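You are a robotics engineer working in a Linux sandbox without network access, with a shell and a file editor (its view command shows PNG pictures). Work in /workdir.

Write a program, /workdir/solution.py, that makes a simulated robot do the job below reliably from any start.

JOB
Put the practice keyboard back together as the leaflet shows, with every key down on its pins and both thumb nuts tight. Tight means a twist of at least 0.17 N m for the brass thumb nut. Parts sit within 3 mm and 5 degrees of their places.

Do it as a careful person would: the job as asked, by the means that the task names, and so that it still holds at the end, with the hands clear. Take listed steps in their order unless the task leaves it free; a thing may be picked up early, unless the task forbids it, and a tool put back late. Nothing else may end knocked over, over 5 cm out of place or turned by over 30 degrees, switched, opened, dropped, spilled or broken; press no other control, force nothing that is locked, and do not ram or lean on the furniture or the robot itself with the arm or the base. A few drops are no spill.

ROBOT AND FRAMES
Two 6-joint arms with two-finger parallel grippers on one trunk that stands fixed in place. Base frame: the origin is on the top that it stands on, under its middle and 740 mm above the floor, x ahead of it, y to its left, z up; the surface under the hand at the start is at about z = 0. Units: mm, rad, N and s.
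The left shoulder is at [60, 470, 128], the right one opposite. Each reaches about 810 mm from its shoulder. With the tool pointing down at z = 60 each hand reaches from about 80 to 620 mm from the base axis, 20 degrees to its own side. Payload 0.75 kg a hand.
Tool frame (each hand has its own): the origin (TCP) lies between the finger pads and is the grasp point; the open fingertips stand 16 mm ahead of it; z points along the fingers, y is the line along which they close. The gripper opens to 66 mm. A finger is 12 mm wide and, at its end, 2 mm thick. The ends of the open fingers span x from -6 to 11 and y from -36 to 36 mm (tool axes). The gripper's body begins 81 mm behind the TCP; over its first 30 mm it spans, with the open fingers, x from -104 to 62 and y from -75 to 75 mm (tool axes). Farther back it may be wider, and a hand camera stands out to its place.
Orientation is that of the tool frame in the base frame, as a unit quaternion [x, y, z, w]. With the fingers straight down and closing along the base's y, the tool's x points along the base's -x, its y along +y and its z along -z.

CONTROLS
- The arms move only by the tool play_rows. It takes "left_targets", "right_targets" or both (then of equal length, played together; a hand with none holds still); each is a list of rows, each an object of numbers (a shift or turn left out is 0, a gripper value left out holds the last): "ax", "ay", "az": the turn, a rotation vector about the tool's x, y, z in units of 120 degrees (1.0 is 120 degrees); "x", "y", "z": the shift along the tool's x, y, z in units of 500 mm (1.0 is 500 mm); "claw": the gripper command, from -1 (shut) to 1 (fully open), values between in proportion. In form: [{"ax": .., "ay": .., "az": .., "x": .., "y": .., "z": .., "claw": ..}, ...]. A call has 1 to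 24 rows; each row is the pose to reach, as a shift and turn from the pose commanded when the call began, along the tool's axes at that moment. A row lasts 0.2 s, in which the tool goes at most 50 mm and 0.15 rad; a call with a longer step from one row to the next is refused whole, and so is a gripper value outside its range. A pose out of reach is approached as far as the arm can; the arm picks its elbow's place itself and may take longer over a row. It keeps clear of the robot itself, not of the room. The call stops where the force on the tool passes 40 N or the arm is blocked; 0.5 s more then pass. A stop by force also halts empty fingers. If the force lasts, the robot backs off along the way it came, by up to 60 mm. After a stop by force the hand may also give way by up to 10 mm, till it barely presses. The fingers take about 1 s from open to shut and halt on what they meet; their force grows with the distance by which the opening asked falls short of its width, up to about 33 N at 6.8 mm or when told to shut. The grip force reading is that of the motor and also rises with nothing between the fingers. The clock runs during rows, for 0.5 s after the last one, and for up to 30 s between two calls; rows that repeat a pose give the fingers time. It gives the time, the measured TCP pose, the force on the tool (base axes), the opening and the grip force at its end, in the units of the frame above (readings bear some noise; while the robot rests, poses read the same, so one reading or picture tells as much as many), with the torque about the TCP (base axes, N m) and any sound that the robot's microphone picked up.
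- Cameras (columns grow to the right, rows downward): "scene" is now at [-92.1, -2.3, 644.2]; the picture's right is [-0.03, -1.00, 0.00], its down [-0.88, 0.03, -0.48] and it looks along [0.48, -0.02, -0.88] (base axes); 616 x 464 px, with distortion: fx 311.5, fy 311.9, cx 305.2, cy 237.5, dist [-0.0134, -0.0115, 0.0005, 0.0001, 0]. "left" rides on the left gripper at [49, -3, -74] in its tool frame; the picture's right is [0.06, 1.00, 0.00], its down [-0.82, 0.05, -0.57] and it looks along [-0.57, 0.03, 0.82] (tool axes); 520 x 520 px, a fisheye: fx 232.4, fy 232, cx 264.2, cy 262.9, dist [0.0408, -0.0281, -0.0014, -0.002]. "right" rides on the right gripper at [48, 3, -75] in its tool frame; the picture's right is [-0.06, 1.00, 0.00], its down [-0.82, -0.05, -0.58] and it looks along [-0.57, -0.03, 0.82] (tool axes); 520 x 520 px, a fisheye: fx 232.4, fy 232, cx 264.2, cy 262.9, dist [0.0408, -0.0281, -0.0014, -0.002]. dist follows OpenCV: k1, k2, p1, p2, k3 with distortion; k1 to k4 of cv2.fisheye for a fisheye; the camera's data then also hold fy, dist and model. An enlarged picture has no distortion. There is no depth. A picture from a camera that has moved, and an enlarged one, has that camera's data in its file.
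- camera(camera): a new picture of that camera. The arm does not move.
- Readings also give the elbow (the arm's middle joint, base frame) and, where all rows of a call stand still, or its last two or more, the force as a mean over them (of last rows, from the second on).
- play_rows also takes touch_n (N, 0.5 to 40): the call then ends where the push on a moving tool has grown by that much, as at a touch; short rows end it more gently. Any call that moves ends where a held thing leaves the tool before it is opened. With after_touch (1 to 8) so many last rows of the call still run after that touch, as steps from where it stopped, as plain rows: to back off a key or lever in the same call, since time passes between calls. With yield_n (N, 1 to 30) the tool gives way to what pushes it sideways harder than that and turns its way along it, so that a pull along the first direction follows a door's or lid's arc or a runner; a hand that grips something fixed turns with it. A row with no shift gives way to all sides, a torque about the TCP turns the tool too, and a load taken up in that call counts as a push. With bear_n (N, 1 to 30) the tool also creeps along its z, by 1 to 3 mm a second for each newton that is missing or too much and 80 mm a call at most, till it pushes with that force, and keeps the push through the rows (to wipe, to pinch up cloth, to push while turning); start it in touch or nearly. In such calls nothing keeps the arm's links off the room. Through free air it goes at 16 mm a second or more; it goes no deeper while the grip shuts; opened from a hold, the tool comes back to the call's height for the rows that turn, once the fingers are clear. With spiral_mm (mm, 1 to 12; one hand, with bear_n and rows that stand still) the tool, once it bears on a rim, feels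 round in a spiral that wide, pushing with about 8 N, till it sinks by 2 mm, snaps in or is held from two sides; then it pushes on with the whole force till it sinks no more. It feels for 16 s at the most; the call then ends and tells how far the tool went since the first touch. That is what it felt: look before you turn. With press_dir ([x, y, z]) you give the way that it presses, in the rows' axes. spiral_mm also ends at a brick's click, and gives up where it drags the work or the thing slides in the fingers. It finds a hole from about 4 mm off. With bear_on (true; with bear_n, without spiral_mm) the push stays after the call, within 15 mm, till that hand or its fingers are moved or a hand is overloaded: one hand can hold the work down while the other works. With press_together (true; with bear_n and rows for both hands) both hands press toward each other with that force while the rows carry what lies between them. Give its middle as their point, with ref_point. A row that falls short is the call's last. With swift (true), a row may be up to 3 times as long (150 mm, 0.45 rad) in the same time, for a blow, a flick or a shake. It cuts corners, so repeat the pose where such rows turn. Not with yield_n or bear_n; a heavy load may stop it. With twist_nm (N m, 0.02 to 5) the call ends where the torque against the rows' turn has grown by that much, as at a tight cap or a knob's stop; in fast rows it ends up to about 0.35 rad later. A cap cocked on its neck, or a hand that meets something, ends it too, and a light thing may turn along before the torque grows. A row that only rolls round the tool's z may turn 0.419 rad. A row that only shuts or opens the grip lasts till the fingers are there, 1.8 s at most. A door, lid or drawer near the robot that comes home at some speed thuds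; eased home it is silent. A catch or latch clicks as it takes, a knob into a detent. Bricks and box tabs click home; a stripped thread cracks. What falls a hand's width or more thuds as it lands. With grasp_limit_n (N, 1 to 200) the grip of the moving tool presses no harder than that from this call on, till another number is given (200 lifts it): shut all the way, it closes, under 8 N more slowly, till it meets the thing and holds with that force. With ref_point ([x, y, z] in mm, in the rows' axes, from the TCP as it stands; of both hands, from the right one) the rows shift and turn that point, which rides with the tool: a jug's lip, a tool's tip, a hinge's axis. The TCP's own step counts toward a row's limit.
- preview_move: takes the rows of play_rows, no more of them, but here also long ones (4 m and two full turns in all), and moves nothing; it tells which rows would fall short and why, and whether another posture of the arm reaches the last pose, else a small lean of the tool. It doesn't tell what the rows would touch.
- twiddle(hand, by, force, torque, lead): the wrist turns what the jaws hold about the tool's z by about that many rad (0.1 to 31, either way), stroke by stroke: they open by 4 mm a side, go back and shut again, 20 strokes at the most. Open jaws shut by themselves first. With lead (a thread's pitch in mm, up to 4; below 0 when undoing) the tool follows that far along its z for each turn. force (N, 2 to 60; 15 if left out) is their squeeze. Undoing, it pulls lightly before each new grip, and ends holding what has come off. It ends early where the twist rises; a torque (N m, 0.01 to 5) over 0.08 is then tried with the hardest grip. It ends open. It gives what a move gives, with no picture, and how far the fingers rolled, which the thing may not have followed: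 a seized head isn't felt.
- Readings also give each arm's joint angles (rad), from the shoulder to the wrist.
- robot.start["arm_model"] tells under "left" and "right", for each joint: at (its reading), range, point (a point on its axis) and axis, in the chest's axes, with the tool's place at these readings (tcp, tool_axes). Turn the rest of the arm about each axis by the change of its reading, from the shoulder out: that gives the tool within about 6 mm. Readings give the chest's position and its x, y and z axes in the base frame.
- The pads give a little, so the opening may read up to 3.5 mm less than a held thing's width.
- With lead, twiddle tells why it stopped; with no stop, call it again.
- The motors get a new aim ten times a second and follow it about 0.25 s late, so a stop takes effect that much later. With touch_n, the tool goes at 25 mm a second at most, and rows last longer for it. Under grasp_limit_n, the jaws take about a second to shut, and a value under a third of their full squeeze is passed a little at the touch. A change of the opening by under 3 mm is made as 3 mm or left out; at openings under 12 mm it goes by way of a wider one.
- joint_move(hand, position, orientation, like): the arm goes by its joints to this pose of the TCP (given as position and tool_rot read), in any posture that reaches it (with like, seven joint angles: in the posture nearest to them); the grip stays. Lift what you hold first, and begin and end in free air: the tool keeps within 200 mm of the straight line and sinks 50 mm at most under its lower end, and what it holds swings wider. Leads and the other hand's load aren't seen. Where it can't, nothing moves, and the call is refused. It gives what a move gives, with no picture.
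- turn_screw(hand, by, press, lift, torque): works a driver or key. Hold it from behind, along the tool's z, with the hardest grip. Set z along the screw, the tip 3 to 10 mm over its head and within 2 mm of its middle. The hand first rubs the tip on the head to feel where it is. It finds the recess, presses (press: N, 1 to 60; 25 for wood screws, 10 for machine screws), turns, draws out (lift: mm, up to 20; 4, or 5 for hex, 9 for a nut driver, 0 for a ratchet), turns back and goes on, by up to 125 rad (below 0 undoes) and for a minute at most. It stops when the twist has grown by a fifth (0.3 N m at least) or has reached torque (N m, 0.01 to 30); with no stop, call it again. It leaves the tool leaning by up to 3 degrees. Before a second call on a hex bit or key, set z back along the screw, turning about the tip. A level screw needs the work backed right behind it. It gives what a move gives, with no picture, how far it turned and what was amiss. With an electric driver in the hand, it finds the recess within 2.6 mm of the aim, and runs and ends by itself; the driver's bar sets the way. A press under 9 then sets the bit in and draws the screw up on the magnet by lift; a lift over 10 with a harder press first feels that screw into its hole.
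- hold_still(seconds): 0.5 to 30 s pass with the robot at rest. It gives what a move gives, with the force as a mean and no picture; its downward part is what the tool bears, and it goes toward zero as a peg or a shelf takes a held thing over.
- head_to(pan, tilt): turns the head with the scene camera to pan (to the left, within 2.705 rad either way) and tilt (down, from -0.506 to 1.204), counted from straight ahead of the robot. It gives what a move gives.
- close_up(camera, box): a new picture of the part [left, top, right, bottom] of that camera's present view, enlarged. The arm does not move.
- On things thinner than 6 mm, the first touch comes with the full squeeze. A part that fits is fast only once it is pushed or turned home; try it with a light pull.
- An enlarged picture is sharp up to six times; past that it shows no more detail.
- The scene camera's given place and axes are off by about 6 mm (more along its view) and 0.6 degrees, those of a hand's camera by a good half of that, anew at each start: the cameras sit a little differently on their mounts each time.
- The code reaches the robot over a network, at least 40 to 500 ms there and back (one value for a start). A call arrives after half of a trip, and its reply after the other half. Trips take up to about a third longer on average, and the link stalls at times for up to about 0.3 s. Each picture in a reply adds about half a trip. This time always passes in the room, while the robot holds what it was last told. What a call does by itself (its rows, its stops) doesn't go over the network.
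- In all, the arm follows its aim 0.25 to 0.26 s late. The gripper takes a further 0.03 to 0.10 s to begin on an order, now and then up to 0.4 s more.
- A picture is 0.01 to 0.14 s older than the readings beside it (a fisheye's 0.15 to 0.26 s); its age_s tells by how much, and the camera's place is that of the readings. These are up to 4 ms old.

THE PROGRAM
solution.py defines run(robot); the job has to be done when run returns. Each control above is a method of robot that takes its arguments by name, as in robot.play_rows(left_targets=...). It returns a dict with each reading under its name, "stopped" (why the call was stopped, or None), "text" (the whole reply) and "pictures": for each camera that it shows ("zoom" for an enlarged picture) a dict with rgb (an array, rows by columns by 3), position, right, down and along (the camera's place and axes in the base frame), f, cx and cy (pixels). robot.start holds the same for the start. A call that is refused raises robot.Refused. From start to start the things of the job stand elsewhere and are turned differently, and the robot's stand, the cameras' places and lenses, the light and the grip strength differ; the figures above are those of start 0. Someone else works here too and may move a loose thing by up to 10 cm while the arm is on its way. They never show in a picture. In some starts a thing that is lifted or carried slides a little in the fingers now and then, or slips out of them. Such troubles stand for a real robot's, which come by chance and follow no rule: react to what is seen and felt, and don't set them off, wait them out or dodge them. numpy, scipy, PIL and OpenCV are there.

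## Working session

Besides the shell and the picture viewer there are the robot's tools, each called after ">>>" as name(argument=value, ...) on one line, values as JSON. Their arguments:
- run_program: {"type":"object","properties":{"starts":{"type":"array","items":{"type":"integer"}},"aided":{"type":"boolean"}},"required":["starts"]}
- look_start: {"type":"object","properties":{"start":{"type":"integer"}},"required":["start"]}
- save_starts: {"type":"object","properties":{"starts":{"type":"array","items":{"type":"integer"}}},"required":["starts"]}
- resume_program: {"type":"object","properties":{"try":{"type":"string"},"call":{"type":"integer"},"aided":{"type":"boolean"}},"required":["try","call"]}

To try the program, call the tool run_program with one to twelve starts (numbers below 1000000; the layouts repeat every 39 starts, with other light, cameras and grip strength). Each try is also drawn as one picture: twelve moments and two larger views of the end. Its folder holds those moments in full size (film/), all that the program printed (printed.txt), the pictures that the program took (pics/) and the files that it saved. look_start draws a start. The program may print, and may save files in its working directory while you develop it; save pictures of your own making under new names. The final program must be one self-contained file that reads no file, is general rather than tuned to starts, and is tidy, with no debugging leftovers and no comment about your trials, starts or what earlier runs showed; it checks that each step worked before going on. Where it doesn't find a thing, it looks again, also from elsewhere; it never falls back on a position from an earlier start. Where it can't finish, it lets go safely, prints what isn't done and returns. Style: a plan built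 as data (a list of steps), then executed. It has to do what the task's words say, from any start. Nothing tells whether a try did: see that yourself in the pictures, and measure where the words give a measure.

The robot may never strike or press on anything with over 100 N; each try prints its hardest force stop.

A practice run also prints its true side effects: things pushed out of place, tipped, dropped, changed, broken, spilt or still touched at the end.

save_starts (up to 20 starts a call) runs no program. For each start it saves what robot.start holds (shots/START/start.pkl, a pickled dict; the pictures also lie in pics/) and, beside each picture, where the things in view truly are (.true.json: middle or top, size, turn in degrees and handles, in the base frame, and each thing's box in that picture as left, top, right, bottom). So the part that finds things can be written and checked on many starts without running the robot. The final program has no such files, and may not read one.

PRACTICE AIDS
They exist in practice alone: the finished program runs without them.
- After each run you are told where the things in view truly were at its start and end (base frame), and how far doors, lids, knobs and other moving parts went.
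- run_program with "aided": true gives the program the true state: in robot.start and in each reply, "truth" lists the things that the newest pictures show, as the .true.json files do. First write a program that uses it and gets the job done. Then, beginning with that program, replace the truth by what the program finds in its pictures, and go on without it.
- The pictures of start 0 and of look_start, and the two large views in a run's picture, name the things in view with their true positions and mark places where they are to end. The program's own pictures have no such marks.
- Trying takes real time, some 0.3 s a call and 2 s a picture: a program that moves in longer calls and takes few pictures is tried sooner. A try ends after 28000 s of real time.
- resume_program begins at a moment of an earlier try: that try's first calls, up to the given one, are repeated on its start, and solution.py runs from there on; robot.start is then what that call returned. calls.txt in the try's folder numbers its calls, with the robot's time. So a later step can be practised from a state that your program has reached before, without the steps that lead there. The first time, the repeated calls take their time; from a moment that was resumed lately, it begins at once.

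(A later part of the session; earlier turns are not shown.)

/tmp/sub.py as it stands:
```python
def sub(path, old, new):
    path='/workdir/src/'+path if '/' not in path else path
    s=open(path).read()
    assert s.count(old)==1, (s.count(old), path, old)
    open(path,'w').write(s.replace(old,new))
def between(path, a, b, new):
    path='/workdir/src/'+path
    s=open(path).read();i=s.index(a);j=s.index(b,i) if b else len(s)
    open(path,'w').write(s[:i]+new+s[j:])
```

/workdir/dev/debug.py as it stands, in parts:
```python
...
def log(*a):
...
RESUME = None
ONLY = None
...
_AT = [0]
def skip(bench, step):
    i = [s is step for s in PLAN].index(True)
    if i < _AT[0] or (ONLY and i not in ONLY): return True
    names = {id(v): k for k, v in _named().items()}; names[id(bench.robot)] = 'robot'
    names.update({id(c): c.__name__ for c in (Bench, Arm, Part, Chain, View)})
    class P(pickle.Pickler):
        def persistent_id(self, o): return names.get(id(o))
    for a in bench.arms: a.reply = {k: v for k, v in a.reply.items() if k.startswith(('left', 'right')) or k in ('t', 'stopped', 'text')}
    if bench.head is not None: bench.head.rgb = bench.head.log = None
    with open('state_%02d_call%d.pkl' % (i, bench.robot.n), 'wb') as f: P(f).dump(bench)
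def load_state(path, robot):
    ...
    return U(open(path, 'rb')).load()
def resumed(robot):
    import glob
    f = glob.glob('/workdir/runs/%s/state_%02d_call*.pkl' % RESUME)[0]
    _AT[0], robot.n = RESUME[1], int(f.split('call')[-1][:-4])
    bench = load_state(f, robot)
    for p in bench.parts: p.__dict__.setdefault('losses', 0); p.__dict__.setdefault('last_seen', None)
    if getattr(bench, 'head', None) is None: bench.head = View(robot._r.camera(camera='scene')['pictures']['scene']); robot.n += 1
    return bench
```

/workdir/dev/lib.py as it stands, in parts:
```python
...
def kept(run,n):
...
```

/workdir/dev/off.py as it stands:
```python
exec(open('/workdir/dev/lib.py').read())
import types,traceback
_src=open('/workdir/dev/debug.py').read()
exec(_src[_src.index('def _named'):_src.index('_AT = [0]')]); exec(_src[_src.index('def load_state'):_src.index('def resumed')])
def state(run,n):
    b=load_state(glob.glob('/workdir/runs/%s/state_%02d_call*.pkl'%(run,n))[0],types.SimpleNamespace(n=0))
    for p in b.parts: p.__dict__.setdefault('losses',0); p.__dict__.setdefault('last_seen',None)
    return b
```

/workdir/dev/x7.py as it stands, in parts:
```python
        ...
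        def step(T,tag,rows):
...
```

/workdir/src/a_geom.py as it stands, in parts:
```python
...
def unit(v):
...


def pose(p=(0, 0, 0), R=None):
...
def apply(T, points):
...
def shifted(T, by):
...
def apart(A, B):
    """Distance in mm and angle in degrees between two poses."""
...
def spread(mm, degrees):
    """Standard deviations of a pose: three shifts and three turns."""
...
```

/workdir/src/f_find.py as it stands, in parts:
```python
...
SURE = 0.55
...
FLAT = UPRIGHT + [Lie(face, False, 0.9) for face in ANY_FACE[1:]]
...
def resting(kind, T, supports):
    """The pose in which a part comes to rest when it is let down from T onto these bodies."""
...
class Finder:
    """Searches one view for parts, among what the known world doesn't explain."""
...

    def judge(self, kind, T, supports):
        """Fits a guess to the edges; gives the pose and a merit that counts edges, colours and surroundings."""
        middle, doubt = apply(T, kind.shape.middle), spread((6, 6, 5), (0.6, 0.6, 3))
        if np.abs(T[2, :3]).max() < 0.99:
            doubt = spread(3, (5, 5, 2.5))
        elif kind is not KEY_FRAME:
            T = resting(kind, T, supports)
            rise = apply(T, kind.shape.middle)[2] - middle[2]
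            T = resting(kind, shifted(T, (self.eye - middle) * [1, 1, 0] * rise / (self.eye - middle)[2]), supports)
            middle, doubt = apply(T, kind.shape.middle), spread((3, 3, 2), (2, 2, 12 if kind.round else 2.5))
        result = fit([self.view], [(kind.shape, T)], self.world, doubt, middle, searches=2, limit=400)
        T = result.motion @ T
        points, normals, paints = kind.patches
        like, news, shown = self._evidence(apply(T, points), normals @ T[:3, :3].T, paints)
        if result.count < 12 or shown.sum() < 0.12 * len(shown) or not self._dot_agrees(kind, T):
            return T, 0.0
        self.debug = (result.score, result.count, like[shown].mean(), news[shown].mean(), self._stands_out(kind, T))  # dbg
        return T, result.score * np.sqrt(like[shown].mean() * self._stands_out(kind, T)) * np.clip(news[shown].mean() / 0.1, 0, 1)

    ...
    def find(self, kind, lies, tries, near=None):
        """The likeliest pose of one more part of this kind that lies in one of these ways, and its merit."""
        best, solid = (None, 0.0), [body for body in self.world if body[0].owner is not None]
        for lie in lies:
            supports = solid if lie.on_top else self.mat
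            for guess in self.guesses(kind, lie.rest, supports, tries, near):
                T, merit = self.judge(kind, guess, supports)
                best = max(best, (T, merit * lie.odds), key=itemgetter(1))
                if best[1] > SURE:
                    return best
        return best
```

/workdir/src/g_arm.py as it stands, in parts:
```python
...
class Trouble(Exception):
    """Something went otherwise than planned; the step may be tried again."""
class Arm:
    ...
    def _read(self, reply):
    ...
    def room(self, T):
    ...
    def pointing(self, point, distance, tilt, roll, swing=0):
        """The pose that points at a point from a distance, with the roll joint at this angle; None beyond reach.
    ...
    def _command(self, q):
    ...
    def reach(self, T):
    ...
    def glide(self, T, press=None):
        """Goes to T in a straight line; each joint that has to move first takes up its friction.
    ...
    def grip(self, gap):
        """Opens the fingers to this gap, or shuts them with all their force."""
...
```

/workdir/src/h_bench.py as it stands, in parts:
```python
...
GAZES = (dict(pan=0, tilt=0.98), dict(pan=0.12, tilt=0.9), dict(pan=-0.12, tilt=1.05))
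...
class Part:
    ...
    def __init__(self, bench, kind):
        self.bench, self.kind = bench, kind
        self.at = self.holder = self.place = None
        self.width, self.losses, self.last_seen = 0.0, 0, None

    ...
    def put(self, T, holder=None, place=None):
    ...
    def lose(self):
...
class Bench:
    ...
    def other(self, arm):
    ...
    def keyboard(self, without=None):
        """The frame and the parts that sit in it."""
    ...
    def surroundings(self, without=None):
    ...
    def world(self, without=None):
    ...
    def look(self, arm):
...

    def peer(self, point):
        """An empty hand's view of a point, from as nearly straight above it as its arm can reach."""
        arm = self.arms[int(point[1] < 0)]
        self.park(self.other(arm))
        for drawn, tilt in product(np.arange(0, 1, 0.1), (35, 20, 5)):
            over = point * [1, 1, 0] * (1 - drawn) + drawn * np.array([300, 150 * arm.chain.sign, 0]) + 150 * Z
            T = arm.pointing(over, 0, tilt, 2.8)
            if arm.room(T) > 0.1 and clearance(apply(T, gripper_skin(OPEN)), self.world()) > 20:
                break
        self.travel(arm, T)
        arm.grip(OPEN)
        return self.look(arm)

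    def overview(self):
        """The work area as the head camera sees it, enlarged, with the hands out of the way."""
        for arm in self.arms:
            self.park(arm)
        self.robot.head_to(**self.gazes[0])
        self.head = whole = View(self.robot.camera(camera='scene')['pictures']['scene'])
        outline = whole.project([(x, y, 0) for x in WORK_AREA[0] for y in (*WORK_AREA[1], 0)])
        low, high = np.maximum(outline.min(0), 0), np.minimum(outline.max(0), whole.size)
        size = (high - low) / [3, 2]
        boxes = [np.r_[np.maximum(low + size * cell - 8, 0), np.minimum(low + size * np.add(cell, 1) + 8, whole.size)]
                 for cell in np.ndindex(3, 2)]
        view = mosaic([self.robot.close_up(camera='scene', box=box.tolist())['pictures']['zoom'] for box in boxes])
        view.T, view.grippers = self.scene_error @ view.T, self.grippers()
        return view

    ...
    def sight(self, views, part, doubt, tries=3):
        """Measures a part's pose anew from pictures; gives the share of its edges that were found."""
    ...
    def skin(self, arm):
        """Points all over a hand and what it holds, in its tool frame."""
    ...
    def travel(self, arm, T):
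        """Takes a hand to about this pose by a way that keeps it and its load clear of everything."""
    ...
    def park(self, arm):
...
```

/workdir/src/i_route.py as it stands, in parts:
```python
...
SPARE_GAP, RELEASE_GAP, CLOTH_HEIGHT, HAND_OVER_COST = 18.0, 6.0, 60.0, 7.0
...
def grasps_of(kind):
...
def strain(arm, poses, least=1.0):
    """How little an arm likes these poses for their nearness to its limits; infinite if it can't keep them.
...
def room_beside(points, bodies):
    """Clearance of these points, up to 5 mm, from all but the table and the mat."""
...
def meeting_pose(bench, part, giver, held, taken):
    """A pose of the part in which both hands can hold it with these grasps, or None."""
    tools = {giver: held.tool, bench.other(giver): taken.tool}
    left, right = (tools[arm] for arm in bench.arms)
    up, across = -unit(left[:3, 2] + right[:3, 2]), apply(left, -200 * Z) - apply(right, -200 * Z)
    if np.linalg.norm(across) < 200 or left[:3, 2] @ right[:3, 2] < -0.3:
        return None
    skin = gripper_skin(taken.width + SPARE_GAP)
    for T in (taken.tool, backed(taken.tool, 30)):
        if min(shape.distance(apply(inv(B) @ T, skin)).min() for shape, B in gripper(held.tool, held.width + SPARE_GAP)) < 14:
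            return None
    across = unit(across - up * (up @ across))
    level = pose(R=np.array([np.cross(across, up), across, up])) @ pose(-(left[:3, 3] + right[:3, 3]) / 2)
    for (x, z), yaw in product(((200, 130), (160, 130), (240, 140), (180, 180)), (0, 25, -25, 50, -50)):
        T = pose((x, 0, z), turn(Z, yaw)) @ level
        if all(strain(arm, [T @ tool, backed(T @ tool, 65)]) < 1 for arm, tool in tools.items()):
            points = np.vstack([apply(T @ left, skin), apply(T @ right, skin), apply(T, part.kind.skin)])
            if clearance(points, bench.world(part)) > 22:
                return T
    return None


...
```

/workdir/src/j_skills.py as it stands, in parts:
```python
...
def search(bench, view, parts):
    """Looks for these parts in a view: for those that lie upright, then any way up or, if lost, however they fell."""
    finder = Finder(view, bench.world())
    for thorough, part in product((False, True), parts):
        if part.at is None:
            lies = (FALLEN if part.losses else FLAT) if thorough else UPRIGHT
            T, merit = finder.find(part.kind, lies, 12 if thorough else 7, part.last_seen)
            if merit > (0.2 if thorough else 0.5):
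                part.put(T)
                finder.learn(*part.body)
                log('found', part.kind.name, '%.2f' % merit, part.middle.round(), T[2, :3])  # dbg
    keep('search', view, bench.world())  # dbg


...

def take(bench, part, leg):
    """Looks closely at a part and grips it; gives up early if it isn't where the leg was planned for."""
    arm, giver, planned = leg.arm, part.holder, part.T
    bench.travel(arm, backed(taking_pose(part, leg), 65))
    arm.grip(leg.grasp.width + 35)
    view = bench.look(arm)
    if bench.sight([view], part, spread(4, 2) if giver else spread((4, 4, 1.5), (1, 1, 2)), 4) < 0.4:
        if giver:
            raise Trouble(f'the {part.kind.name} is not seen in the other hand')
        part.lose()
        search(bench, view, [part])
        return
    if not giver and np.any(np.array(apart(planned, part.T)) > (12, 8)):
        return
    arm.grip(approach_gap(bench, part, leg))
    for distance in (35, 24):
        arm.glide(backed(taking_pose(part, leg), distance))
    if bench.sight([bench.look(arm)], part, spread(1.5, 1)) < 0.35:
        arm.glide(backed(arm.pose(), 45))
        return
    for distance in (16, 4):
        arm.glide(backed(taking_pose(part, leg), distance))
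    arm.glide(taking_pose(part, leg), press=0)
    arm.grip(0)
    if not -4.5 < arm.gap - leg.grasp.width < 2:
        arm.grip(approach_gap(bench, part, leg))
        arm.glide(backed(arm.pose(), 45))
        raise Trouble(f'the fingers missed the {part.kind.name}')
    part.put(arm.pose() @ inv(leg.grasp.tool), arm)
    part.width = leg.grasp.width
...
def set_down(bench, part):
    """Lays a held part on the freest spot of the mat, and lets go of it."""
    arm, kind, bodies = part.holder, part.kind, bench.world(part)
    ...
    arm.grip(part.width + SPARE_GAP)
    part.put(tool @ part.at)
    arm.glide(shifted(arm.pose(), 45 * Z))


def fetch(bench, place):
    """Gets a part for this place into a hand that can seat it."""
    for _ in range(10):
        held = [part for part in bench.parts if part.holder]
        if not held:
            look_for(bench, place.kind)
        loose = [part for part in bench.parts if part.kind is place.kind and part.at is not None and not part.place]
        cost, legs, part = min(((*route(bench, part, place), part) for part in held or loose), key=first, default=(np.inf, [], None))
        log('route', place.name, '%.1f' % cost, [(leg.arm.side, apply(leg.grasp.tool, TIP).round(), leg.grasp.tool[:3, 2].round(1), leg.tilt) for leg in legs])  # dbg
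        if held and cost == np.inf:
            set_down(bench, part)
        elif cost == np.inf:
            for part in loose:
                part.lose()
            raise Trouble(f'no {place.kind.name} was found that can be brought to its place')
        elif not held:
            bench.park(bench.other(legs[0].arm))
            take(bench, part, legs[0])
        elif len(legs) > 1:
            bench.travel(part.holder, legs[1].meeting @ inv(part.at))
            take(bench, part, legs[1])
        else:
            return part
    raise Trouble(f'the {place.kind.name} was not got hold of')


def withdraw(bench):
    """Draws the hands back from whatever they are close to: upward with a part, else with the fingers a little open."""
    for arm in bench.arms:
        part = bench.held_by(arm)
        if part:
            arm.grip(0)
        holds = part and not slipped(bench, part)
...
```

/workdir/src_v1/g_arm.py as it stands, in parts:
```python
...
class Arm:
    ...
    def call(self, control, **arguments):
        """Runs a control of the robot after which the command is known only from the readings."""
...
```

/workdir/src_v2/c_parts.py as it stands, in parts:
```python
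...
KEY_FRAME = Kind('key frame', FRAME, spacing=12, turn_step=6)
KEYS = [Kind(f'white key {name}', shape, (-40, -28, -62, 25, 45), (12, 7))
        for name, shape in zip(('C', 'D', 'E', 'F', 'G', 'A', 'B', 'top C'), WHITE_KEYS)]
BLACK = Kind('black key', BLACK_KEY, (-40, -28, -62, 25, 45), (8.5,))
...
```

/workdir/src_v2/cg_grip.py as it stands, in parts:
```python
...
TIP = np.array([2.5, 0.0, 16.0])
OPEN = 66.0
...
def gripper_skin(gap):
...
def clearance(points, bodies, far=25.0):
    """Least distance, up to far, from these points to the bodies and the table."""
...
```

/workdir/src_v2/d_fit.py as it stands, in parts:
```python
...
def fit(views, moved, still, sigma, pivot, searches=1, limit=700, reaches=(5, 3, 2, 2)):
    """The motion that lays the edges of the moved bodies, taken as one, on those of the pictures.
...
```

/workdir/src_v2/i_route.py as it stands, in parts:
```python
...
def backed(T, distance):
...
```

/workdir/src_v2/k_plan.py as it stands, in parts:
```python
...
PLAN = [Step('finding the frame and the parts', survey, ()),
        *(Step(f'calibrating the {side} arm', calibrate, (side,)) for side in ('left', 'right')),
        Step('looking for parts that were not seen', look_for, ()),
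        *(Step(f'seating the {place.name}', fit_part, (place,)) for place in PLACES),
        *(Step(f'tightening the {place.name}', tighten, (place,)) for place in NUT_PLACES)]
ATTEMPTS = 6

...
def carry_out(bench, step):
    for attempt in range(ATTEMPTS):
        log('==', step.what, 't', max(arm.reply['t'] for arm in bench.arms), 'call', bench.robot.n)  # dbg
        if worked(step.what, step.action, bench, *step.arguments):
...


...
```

View /workdir/pics/tmp.png

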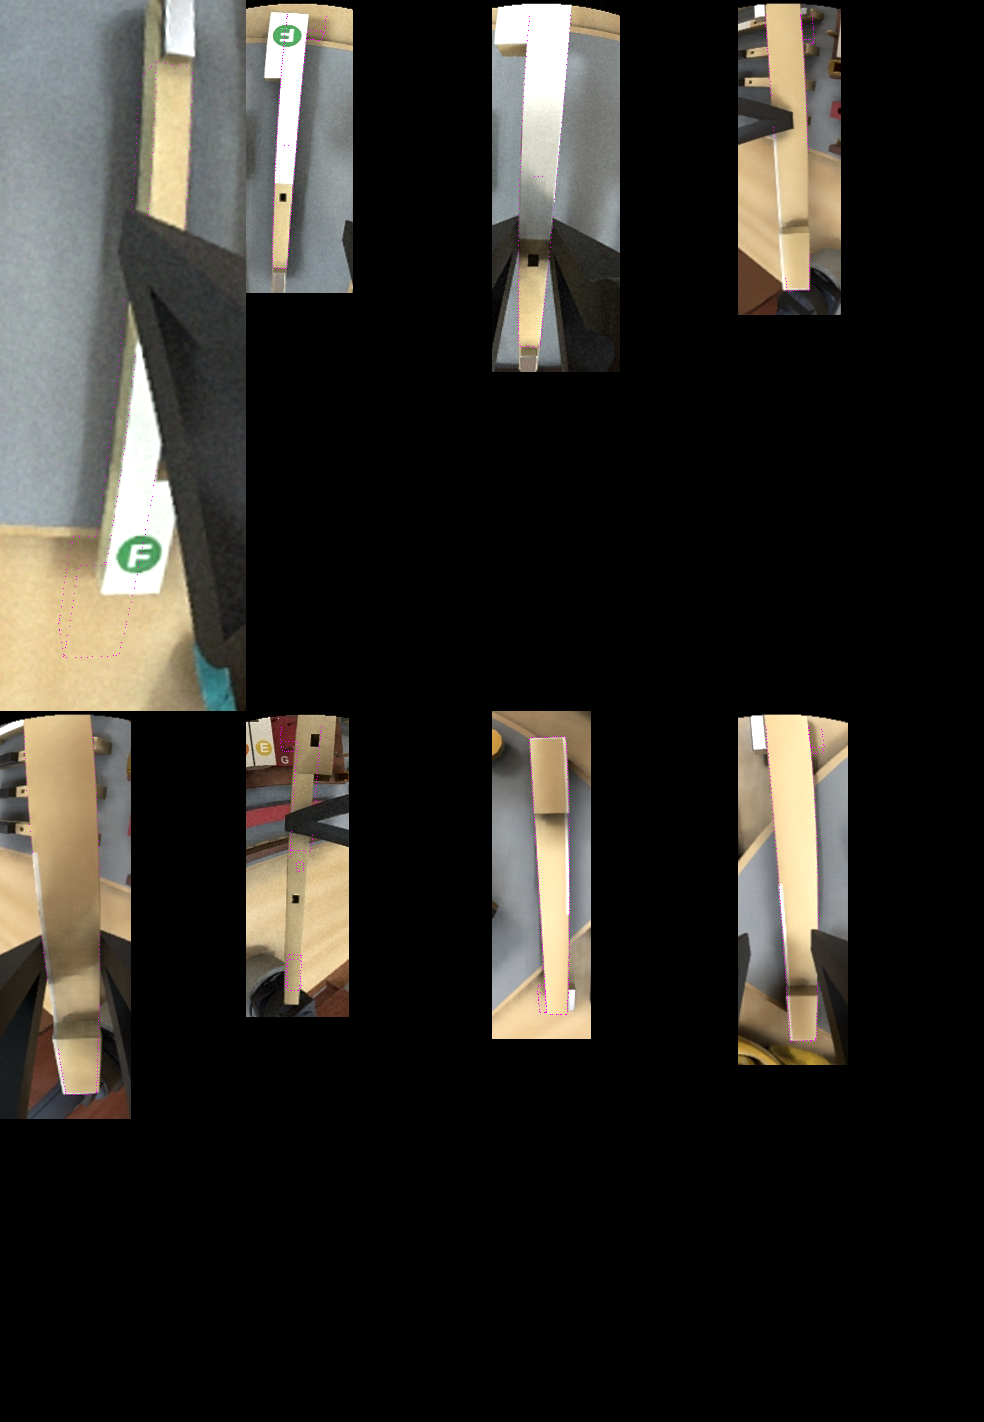

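```bash
cd /workdir; cat > /tmp/edit4.py <<'E'
exec(open('/tmp/sub.py').read())
f='f_find.py'
between(f,"    def judge(","        T = result.motion @ T\n",'''    def settle(self, kind, T, supports):
        """Lets a guess down onto the supports along its line of sight; gives the pose and how far off that may be."""
        if kind is KEY_FRAME:
            return T, spread((6, 6, 5), (0.6, 0.6, 3))
        if np.abs(T[2, :3]).max() < 0.99:
            return T, spread(3, (5, 5, 2.5))
        middle, T = apply(T, kind.shape.middle), resting(kind, T, supports)
        rise = apply(T, kind.shape.middle)[2] - middle[2]
        T = resting(kind, shifted(T, (self.eye - middle) * [1, 1, 0] * rise / (self.eye - middle)[2]), supports)
        return T, spread((3, 3, 2), (2, 2, 12 if kind.round else 2.5))

    def judge(self, kind, T, doubt):
        """Fits a guess to the edges; gives the pose and a merit that counts edges, colours and surroundings."""
        result = fit([self.view], [(kind.shape, T)], self.world, doubt, apply(T, kind.shape.middle), searches=2, limit=400)
''')
sub(f,"T, merit = self.judge(kind, guess, supports)","T, merit = self.judge(kind, *self.settle(kind, guess, supports))")
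f='h_bench.py'
sub(f,"self.width, self.losses, self.last_seen = 0.0, 0, None","self.width, self.losses, self.last_seen, self.doubted = 0.0, 0, None, False")
between(f,"    def peer(","    def overview(",'''    def peer(self, point):
        """An empty hand's view of a point, past its fingers and from as nearly straight above as the arm can reach."""
        arm = self.arms[int(point[1] < 0)]
        self.park(self.other(arm))
        beyond = (point + 50 * unit(point - arm.chain.shoulder)) * [1, 1, 0]
        for drawn, tilt in product(np.arange(0, 1, 0.1), (0, 15, 30)):
            T = arm.pointing(beyond * (1 - drawn) + drawn * np.array([300, 150 * arm.chain.sign, 0]), 160, tilt, 0)
            if arm.room(T) > 0.1 and clearance(apply(T, gripper_skin(OPEN)), self.world()) > 20:
                break
        self.travel(arm, T)
        arm.grip(OPEN)
        return self.look(arm)

''')
f='j_skills.py'
sub(f,"""                part.put(T)
                finder.learn""","""                part.put(T)
                part.doubted = thorough or part.losses > 0
                finder.learn""")
sub(f,"""def take(bench""",'''def reconsider(bench, view, part):
    """Weighs in a close view whether a part doesn't lie otherwise than it seemed: on another face, or end for end."""
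    finder = Finder(view, bench.world(part))
    merit = finder.judge(part.kind, part.T, spread(1, 0.7))[1]
    T, rival = finder.find(part.kind, FLAT, 5, part.middle) if merit < SURE else (None, 0.0)
    log('  reconsider', part.kind.name, '%.2f %.2f' % (merit, rival), T is not None and T[2, :3])  # dbg
    if rival > max(1.2 * merit, 0.3):
        part.put(T)


def take(bench''')
sub(f,"""        part.lose()
        search(bench, view, [part])
        return
    if not giver and np.any(np.array(apart(planned, part.T)) > (12, 8)):
        return
""","""        return part.lose()
    if not giver:
        if part.doubted:
            reconsider(bench, view, part)
        if np.any(np.array(apart(planned, part.T)) > (12, 8)):
            return
""")
sub(f,"""        arm.glide(backed(arm.pose(), 45))
        raise Trouble(f'the fingers missed""","""        arm.glide(backed(arm.pose(), 45))
        if not giver:
            part.lose()
        raise Trouble(f'the fingers missed""")
sub(f,"""    part.put(tool @ part.at)
    arm.glide(shifted(arm.pose(), 45 * Z))

""","""    part.put(tool @ part.at)
    part.doubted = True
    arm.glide(shifted(arm.pose(), 45 * Z))


def make_room(bench, part):
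    \"\"\"Slides a hemmed-in part to and fro under shut fingertips, so that it pushes the loose parts beside it away.\"\"\"
    points, options = apply(part.T, part.kind.shape.skin(2)), []
    for arm, grasp in product(bench.arms, grasps_of(part.kind)):
        T = part.T @ grasp.tool
        tip = apply(T, TIP)
        if T[2, 2] < -0.8:
            T = shifted(T, (points[np.linalg.norm((points - tip)[:, :2], axis=1) < 7, 2].max(initial=0) - tip[2]) * Z)
            if room_beside(apply(T, gripper_skin(0)), bench.world(part)) > 1:
                options.append((grasp.cost + strain(arm, [T, shifted(T, 45 * Z)]), arm, T))
    cost, arm, T = min(options, key=first, default=(np.inf, None, None))
    if cost == np.inf:
        return
    across, firm = unit(T[:3, 1] * [1, 1, 0]), bench.keyboard() + bench.fixtures
    slack = min(room_beside(points, firm), 2) - 0.5
    ends = [side * next(s for s in (16, 12, 8, 4, 0) if room_beside(points + side * s * across, firm) > slack) for side in (1, -1)]
    log('  make room', part.kind.name, arm.side, T[:3, 3].round(), ends)  # dbg
    bench.park(bench.other(arm))
    bench.travel(arm, shifted(T, 45 * Z))
    before = part.middle
    bench.sight([bench.look(arm)], part, spread((4, 4, 1.5), (1, 1, 2)))
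    T = shifted(T, part.middle - before)
    arm.grip(0)
    for height in (20, 6):
        arm.glide(shifted(T, height * Z))
    for aside in (0, *ends, np.mean(ends)):
        arm.glide(shifted(T, aside * across), press=4)
    arm.glide(shifted(arm.pose(), 45 * Z))
    arm.grip(OPEN)

""")
sub(f,"""            for part in loose:
                part.lose()
""","""            for part in loose:
                if part.doubted:
                    make_room(bench, part)
                part.lose()
""")
f='i_route.py'
sub(f,"""    skin = gripper_skin(taken.width + SPARE_GAP)
    for T in""","""    skin, ease = gripper_skin(taken.width + SPARE_GAP), 3 * (part.holder is giver)
    for T in""")
sub(f,"SPARE_GAP)) < 14:","SPARE_GAP)) < 14 - ease:")
sub(f,"backed(T @ tool, 65)]) < 1 for","backed(T @ tool, 65)]) < 1 + ease / 2 for")
sub(f,"bench.world(part)) > 22:","bench.world(part)) > 22 - ease:")
sub('k_plan.py',"ATTEMPTS = 6","ATTEMPTS = 8")
sub('k_plan.py',"""        log('==', step.what""","""        dump(bench, step)  # dbg
        log('==', step.what""")
f='/workdir/dev/debug.py'
sub(f,"""    if i < _AT[0] or (ONLY and i not in ONLY): return True
""","""    return i < _AT[0] or (ONLY and i not in ONLY)
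def dump(bench, step):
    i = [s is step for s in PLAN].index(True)
""")
between('../dev/debug.py',"def resumed(",None,'''def resumed(robot):
    import glob
    run, step, *call = RESUME
    fs = sorted(glob.glob('/workdir/runs/%s/state_%02d_call*.pkl' % (run, step)), key=lambda f: int(f.split('call')[-1][:-4]))
    f = next((f for f in fs if call and f.endswith('call%d.pkl' % call[0])), fs[0])
    _AT[0], robot.n = step, int(f.split('call')[-1][:-4])
    bench = load_state(f, robot)
    bench.__dict__.setdefault('gazes', list(GAZES))
    for p in bench.parts: p.__dict__.setdefault('doubted', False)
    if call and call[0] != robot.n:
        robot.n = call[0]
        for a in bench.arms:
            a._read(robot.start); a.aim = a._command(a.q); a.lag_doubt += np.diag([0.006, 0]) ** 2
    return bench
''')
sub('/workdir/dev/off.py',"p.__dict__.setdefault('losses',0); p.__dict__.setdefault('last_seen',None)","p.__dict__.setdefault('doubted',False)")
E
python /tmp/edit4.py; cat > dev/t1.py <<'E'
exec(open('/workdir/dev/lib.py').read())
for run,n,k in (('030_start78',52,KEYS[3]),('030_start78',93,KEYS[3]),('030_start78',112,KEYS[3]),('029_start74',91,KEYS[6]),('029_start56',192,BLACK)):
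    v,W=kept(run,n);T=W[0][1];t=time.time()
    f=Finder(v,W[1:]);m=f.judge(k,T,spread(1,.7))[1];d=np.array(f.debug)
    T2,r=f.find(k,FLAT,5,apply(T,k.shape.middle))
    print(run,n,'given %.2f'%m,d,T[2,:3],'rival %.2f'%r,T2[2,:3],apart(T,T2),'%.0fs'%(time.time()-t))
E
python dev/t1.py; tail -3 runs/030_start43/calls.txt runs/030_start41/calls.txt | cut -c1-150
```

```text
030_start78 52 given 0.26 [  0.43 126.     0.46   0.45   0.8 ] [ 0.01 -0.05 -1.  ] rival 0.73 [0. 0. 1.] (np.float64(41.84566971550615), np.float64(177.22135204539944)) 7s
030_start78 93 given 0.66 [  0.82 145.     0.8    0.5    0.82] [-0.05  1.    0.  ] rival 0.68 [-0.02 -1.    0.  ] (np.float64(20.4657907378818), np.float64(179.59339644709445)) 10s
030_start78 112 given 0.70 [  0.82 176.     0.85   0.53   0.85] [-0.05  1.   -0.01] rival 0.64 [-0.07  1.   -0.03] (np.float64(1.6104274589401721), np.float64(1.511982762933759)) 6s
029_start74 91 given 0.61 [  0.75 186.     0.76   0.66   0.87] [0.03 0.   1.  ] rival 0.21 [ 0.03  0.   -1.  ] (np.float64(40.19361997116093), np.float64(176.37336921378332)) 12s
029_start56 192 given 0.59 [  0.74 183.     0.78   0.43   0.82] [-0.06  0.13  0.99] rival 0.60 [-0.07  0.13  0.99] (np.float64(0.40649368122037466), np.float64(0.3231694947534632)) 3stail: option used in invalid context -- 3
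```

```bash
cd /workdir; r=030_start79; grep "DROP\|found\|TROUBLE\|STOP" runs/$r/log.txt | sed -n '20,$p' | sed 's/  */ /g' | cut -c1-110; awk '/== tightening/{f=1} f' runs/$r/log.txt | grep "==\|stroke\|pull\|NUT\|TROUBLE\|helper" | sed 's/  */ /g' | awk '$2=="pull"{printf " %s",$4;next} $2=="stroke"{printf "\n stroke %s at %s tw %s |",$3,$4,$5;next} $2=="NUT"{printf " h=%s %s %s",$3,$(NF-2),$(NF-1);next} $2=="helper"{$1=$2="";printf "%s",substr($0,index($0,"]")+1);next} {printf "\n%s",substr($0,1,90)}'
```

```text
 407 found white key C 0.66 [423. 393. 18.] [ 0.01 -0.01 1. ]
 440 DROP white key C [399. 329. 137.] in frame [ -4. 250. 137.]
 443 TROUBLE seating the white key C Trouble('dropped in practice') 
 462 found white key C 0.55 [421. 338. 22.] [-0. -0.03 1. ]
 497 found white key C 0.58 [400. 328. 43.] [0.05 0. 1. ]
 782 DROP white key E [ 271. -138. 117.] in frame [-135. -216. 118.]
 794 TROUBLE seating the white key E Trouble('dropped in practice') 
 912 found white key E 0.44 [ 283. -144. 16.] [-0.06 -1. 0.04]
1130 DROP white key F [477. 345. 34.] in frame [ 75. 266. 38.]
1134 TROUBLE seating the white key F Trouble('dropped in practice') 
1155 found white key F 0.78 [478. 341. 21.] [-0. -0.01 1. ]
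2220 DROP cheek [ 407. -274. 135.] in frame [ 0. -352. 135.]
2224 TROUBLE seating the left cheek Trouble('dropped in practice') 
2241 found cheek 0.69 [ 406. -262. 24.] [-0.01 -0.01 1. ]
2439 DROP cheek [510. 540. 57.] in frame [112. 460. 63.]
2443 TROUBLE seating the right cheek Trouble('dropped in practice') 
2516 found cheek 0.43 [514. 535. 10.] [-0.01 1. -0. ]
2756 found front slat 0.50 [182. 75. 21.] [-0.02 -0. -1. ]
2804 DROP front slat [184. 74. 86.] in frame [-219. -2. 86.]
2810 TROUBLE seating the front slat Trouble('dropped in practice') 
2912 found front slat 0.29 [194. 83. 22.] [ 0.03 -0.46 -0.89]
4025 STOP left stopped in row 10 (left hand): the held thing left the tool; the commanded pose is now the meas
4135 STOP left stopped in row 17 (left hand): the torque grew by the amount asked; the commanded pose is now t
4234 STOP left stopped in row 3 (left hand): the torque grew by the amount asked; the commanded pose is now th
4833 STOP right stopped in row 7 (right hand): the held thing left the tool; the commanded pose is now the mea
5521 STOP right stopped in row 5 (right hand): the torque grew by the amount asked; the commanded pose is now 

3454 == tightening the left thumb nut t 2230.5 call 1083 h=6.67 [401.5 80.15
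 stroke False at 2.70 tw 0.04 | [336.6, -40.3, 77.8] [-0.2, 1.4, 17.8] h=6.09 [401.36 80.12
 stroke False at 2.70 tw 0.08 | [336.7, -40.4, 77.7] [0.3, 0.1, 18.2] h=5.38 [401.87 79.45
 stroke False at 2.70 tw 0.13 | [336.7, -40.4, 77.7] [0.2, 0.4, 18.7] h=4.41 [401.72 80.
 stroke False at 2.70 tw 0.06 | [337.1, -40.5, 77.8] [1.5, 0.7, 17.5] h=3.67 [402.02 80.05
 stroke False at 2.70 tw 0.07 | [337.2, -40.6, 77.7] [1.1, 0.8, 18.5] h=2.80 [401.79 79.76
 stroke False at 2.70 tw 0.11 | [337.1, -40.6, 77.7] [-0.8, 0.8, 18.8] h=1.76 [400.9 80.12
 stroke False at 2.70 tw 0.13 | [337.1, -40.6, 77.7] [0.2, 0.5, 18.3] h=0.98 [401.32 79.9
 stroke True at -1.53 tw -0.05 | [337.6, -39.2, 78.1] [2.5, 3.8, 1.3] 0.01 0.06 0.06 0.04 h=1.00 [401.34 80.3
 stroke True at -0.84 tw -0.09 | [336.9, -40.0, 78.1] [-0.1, -0.4, -0.1] 0.02 0.01 0.01 0.03 h=1.01 [400.83 84.38
 stroke True at -2.60 tw -0.08 | [336.9, -40.0, 78.1] [-0.5, 0.2, -0.4] 0.24 0.23 0.29 0.26 0.34 h=1.12 [400.48 85.23
4304 == tightening the right thumb nut t 2457.4 call 1207 h=6.85 [403.01 82.45
 stroke False at 2.70 tw 0.04 | [329.8, 202.6, 77.5] [-1.2, 0.1, 20.0] h=6.88 [401.8 80.91
 stroke False at 2.70 tw 0.04 | [329.9, 202.7, 77.5] [-0.5, -0.6, 19.9] h=6.79 [403.03 82.76
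 stroke False at 2.70 tw 0.06 | [330.0, 202.8, 77.5] [-1.0, -0.4, 19.7] h=7.04 81.67 -3.2
 stroke False at 2.70 tw 0.02 | [330.1, 202.9, 77.3] [-0.7, -0.5, 19.2] h=6.93 [403.59 83.06
 stroke False at 2.70 tw 0.04 | [330.1, 203.0, 77.3] [0.2, -0.7, 19.2] h=7.03 [402.83 82.29
 stroke True at -0.52 tw -0.09 | [330.3, 203.0, 77.7] [0.4, -0.2, 2.7] 0.05 -0.00 0.00 -0.04 h=6.71 [404.88 83.81
 stroke False at 2.70 tw 0.06 | [329.8, 203.4, 77.9] [-0.6, 0.8, 0.8] h=6.09 [405.32 84.98
 stroke False at 2.70 tw 0.09 | [329.8, 203.3, 77.8] [0.3, 0.6, 0.5] h=5.20 [404.63 84.21
 stroke False at 2.70 tw 0.1 | [329.8, 203.2, 77.9] [-0.2, -0.1, 1.0] h=4.63 [404.58 83.84
 stroke False at 2.70 tw 0.09 | [330.0, 203.3, 77.9] [0.3, -0.1, 0.2] h=3.56 [404.84 83.89
 stroke False at 2.70 tw 0.07 | [330.0, 203.3, 77.9] [-0.3, -0.8, 0.6] h=2.54 [404.55 83.94
 stroke False at 2.70 tw 0.09 | [330.1, 203.3, 77.9] [-0.1, 0.1, 0.6] h=1.66 [404.03 83.49
 stroke False at 2.70 tw 0.04 | [330.1, 203.3, 77.9] [-0.1, -0.1, 0.8] h=1.03 [402.27 81.13
 stroke True at -2.33 tw -0.16 | [330.1, 203.4, 77.9] [-0.9, 0.7, -0.8] 0.10 0.29 0.32 0.29 h=1.11 [402.87 81.53
```

```bash
cd /workdir && ls && wc -l src/* && cat build.sh && ls runs | tail -20
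```

```text
build.sh
dev
lg
listodd.py
mont.py
nutlog
pics
runs
shots
show.py
solution.py
src
src_v1
src_v2
start0
tr
   165 src/a_geom.py
   181 src/b_shape.py
   127 src/c_parts.py
    48 src/cg_grip.py
   171 src/d_fit.py
    79 src/e_kin.py
   220 src/f_find.py
   175 src/g_arm.py
   222 src/h_bench.py
   178 src/i_route.py
   298 src/j_skills.py
   148 src/jk_seat.py
   132 src/jl_nut.py
    54 src/k_plan.py
  2198 total
#!/bin/bash
# build.sh final | build.sh [extra dev file | python statement]
cd /workdir
if [ "$1" = final ]; then cat src/*.py | grep -v '# dbg$' | sed 's/  # fin$//' > solution.py
else (cat src/*.py | grep -v '# fin$'; cat dev/debug.py; for a in "$@"; do if [ -f "$a" ]; then cat "$a"; else echo "$a"; fi; done) > solution.py; fi
python -c "import ast;ast.parse(open('solution.py').read())" && wc -l solution.py
020_start35
021_start35
022_start35
023_start35
024_start35
025_start35
026_start35
027_start35
028_start0
028_start1
028_start17
028_start35
029_start39
029_start40
029_start56
029_start74
030_start41
030_start43
030_start78
030_start79
```

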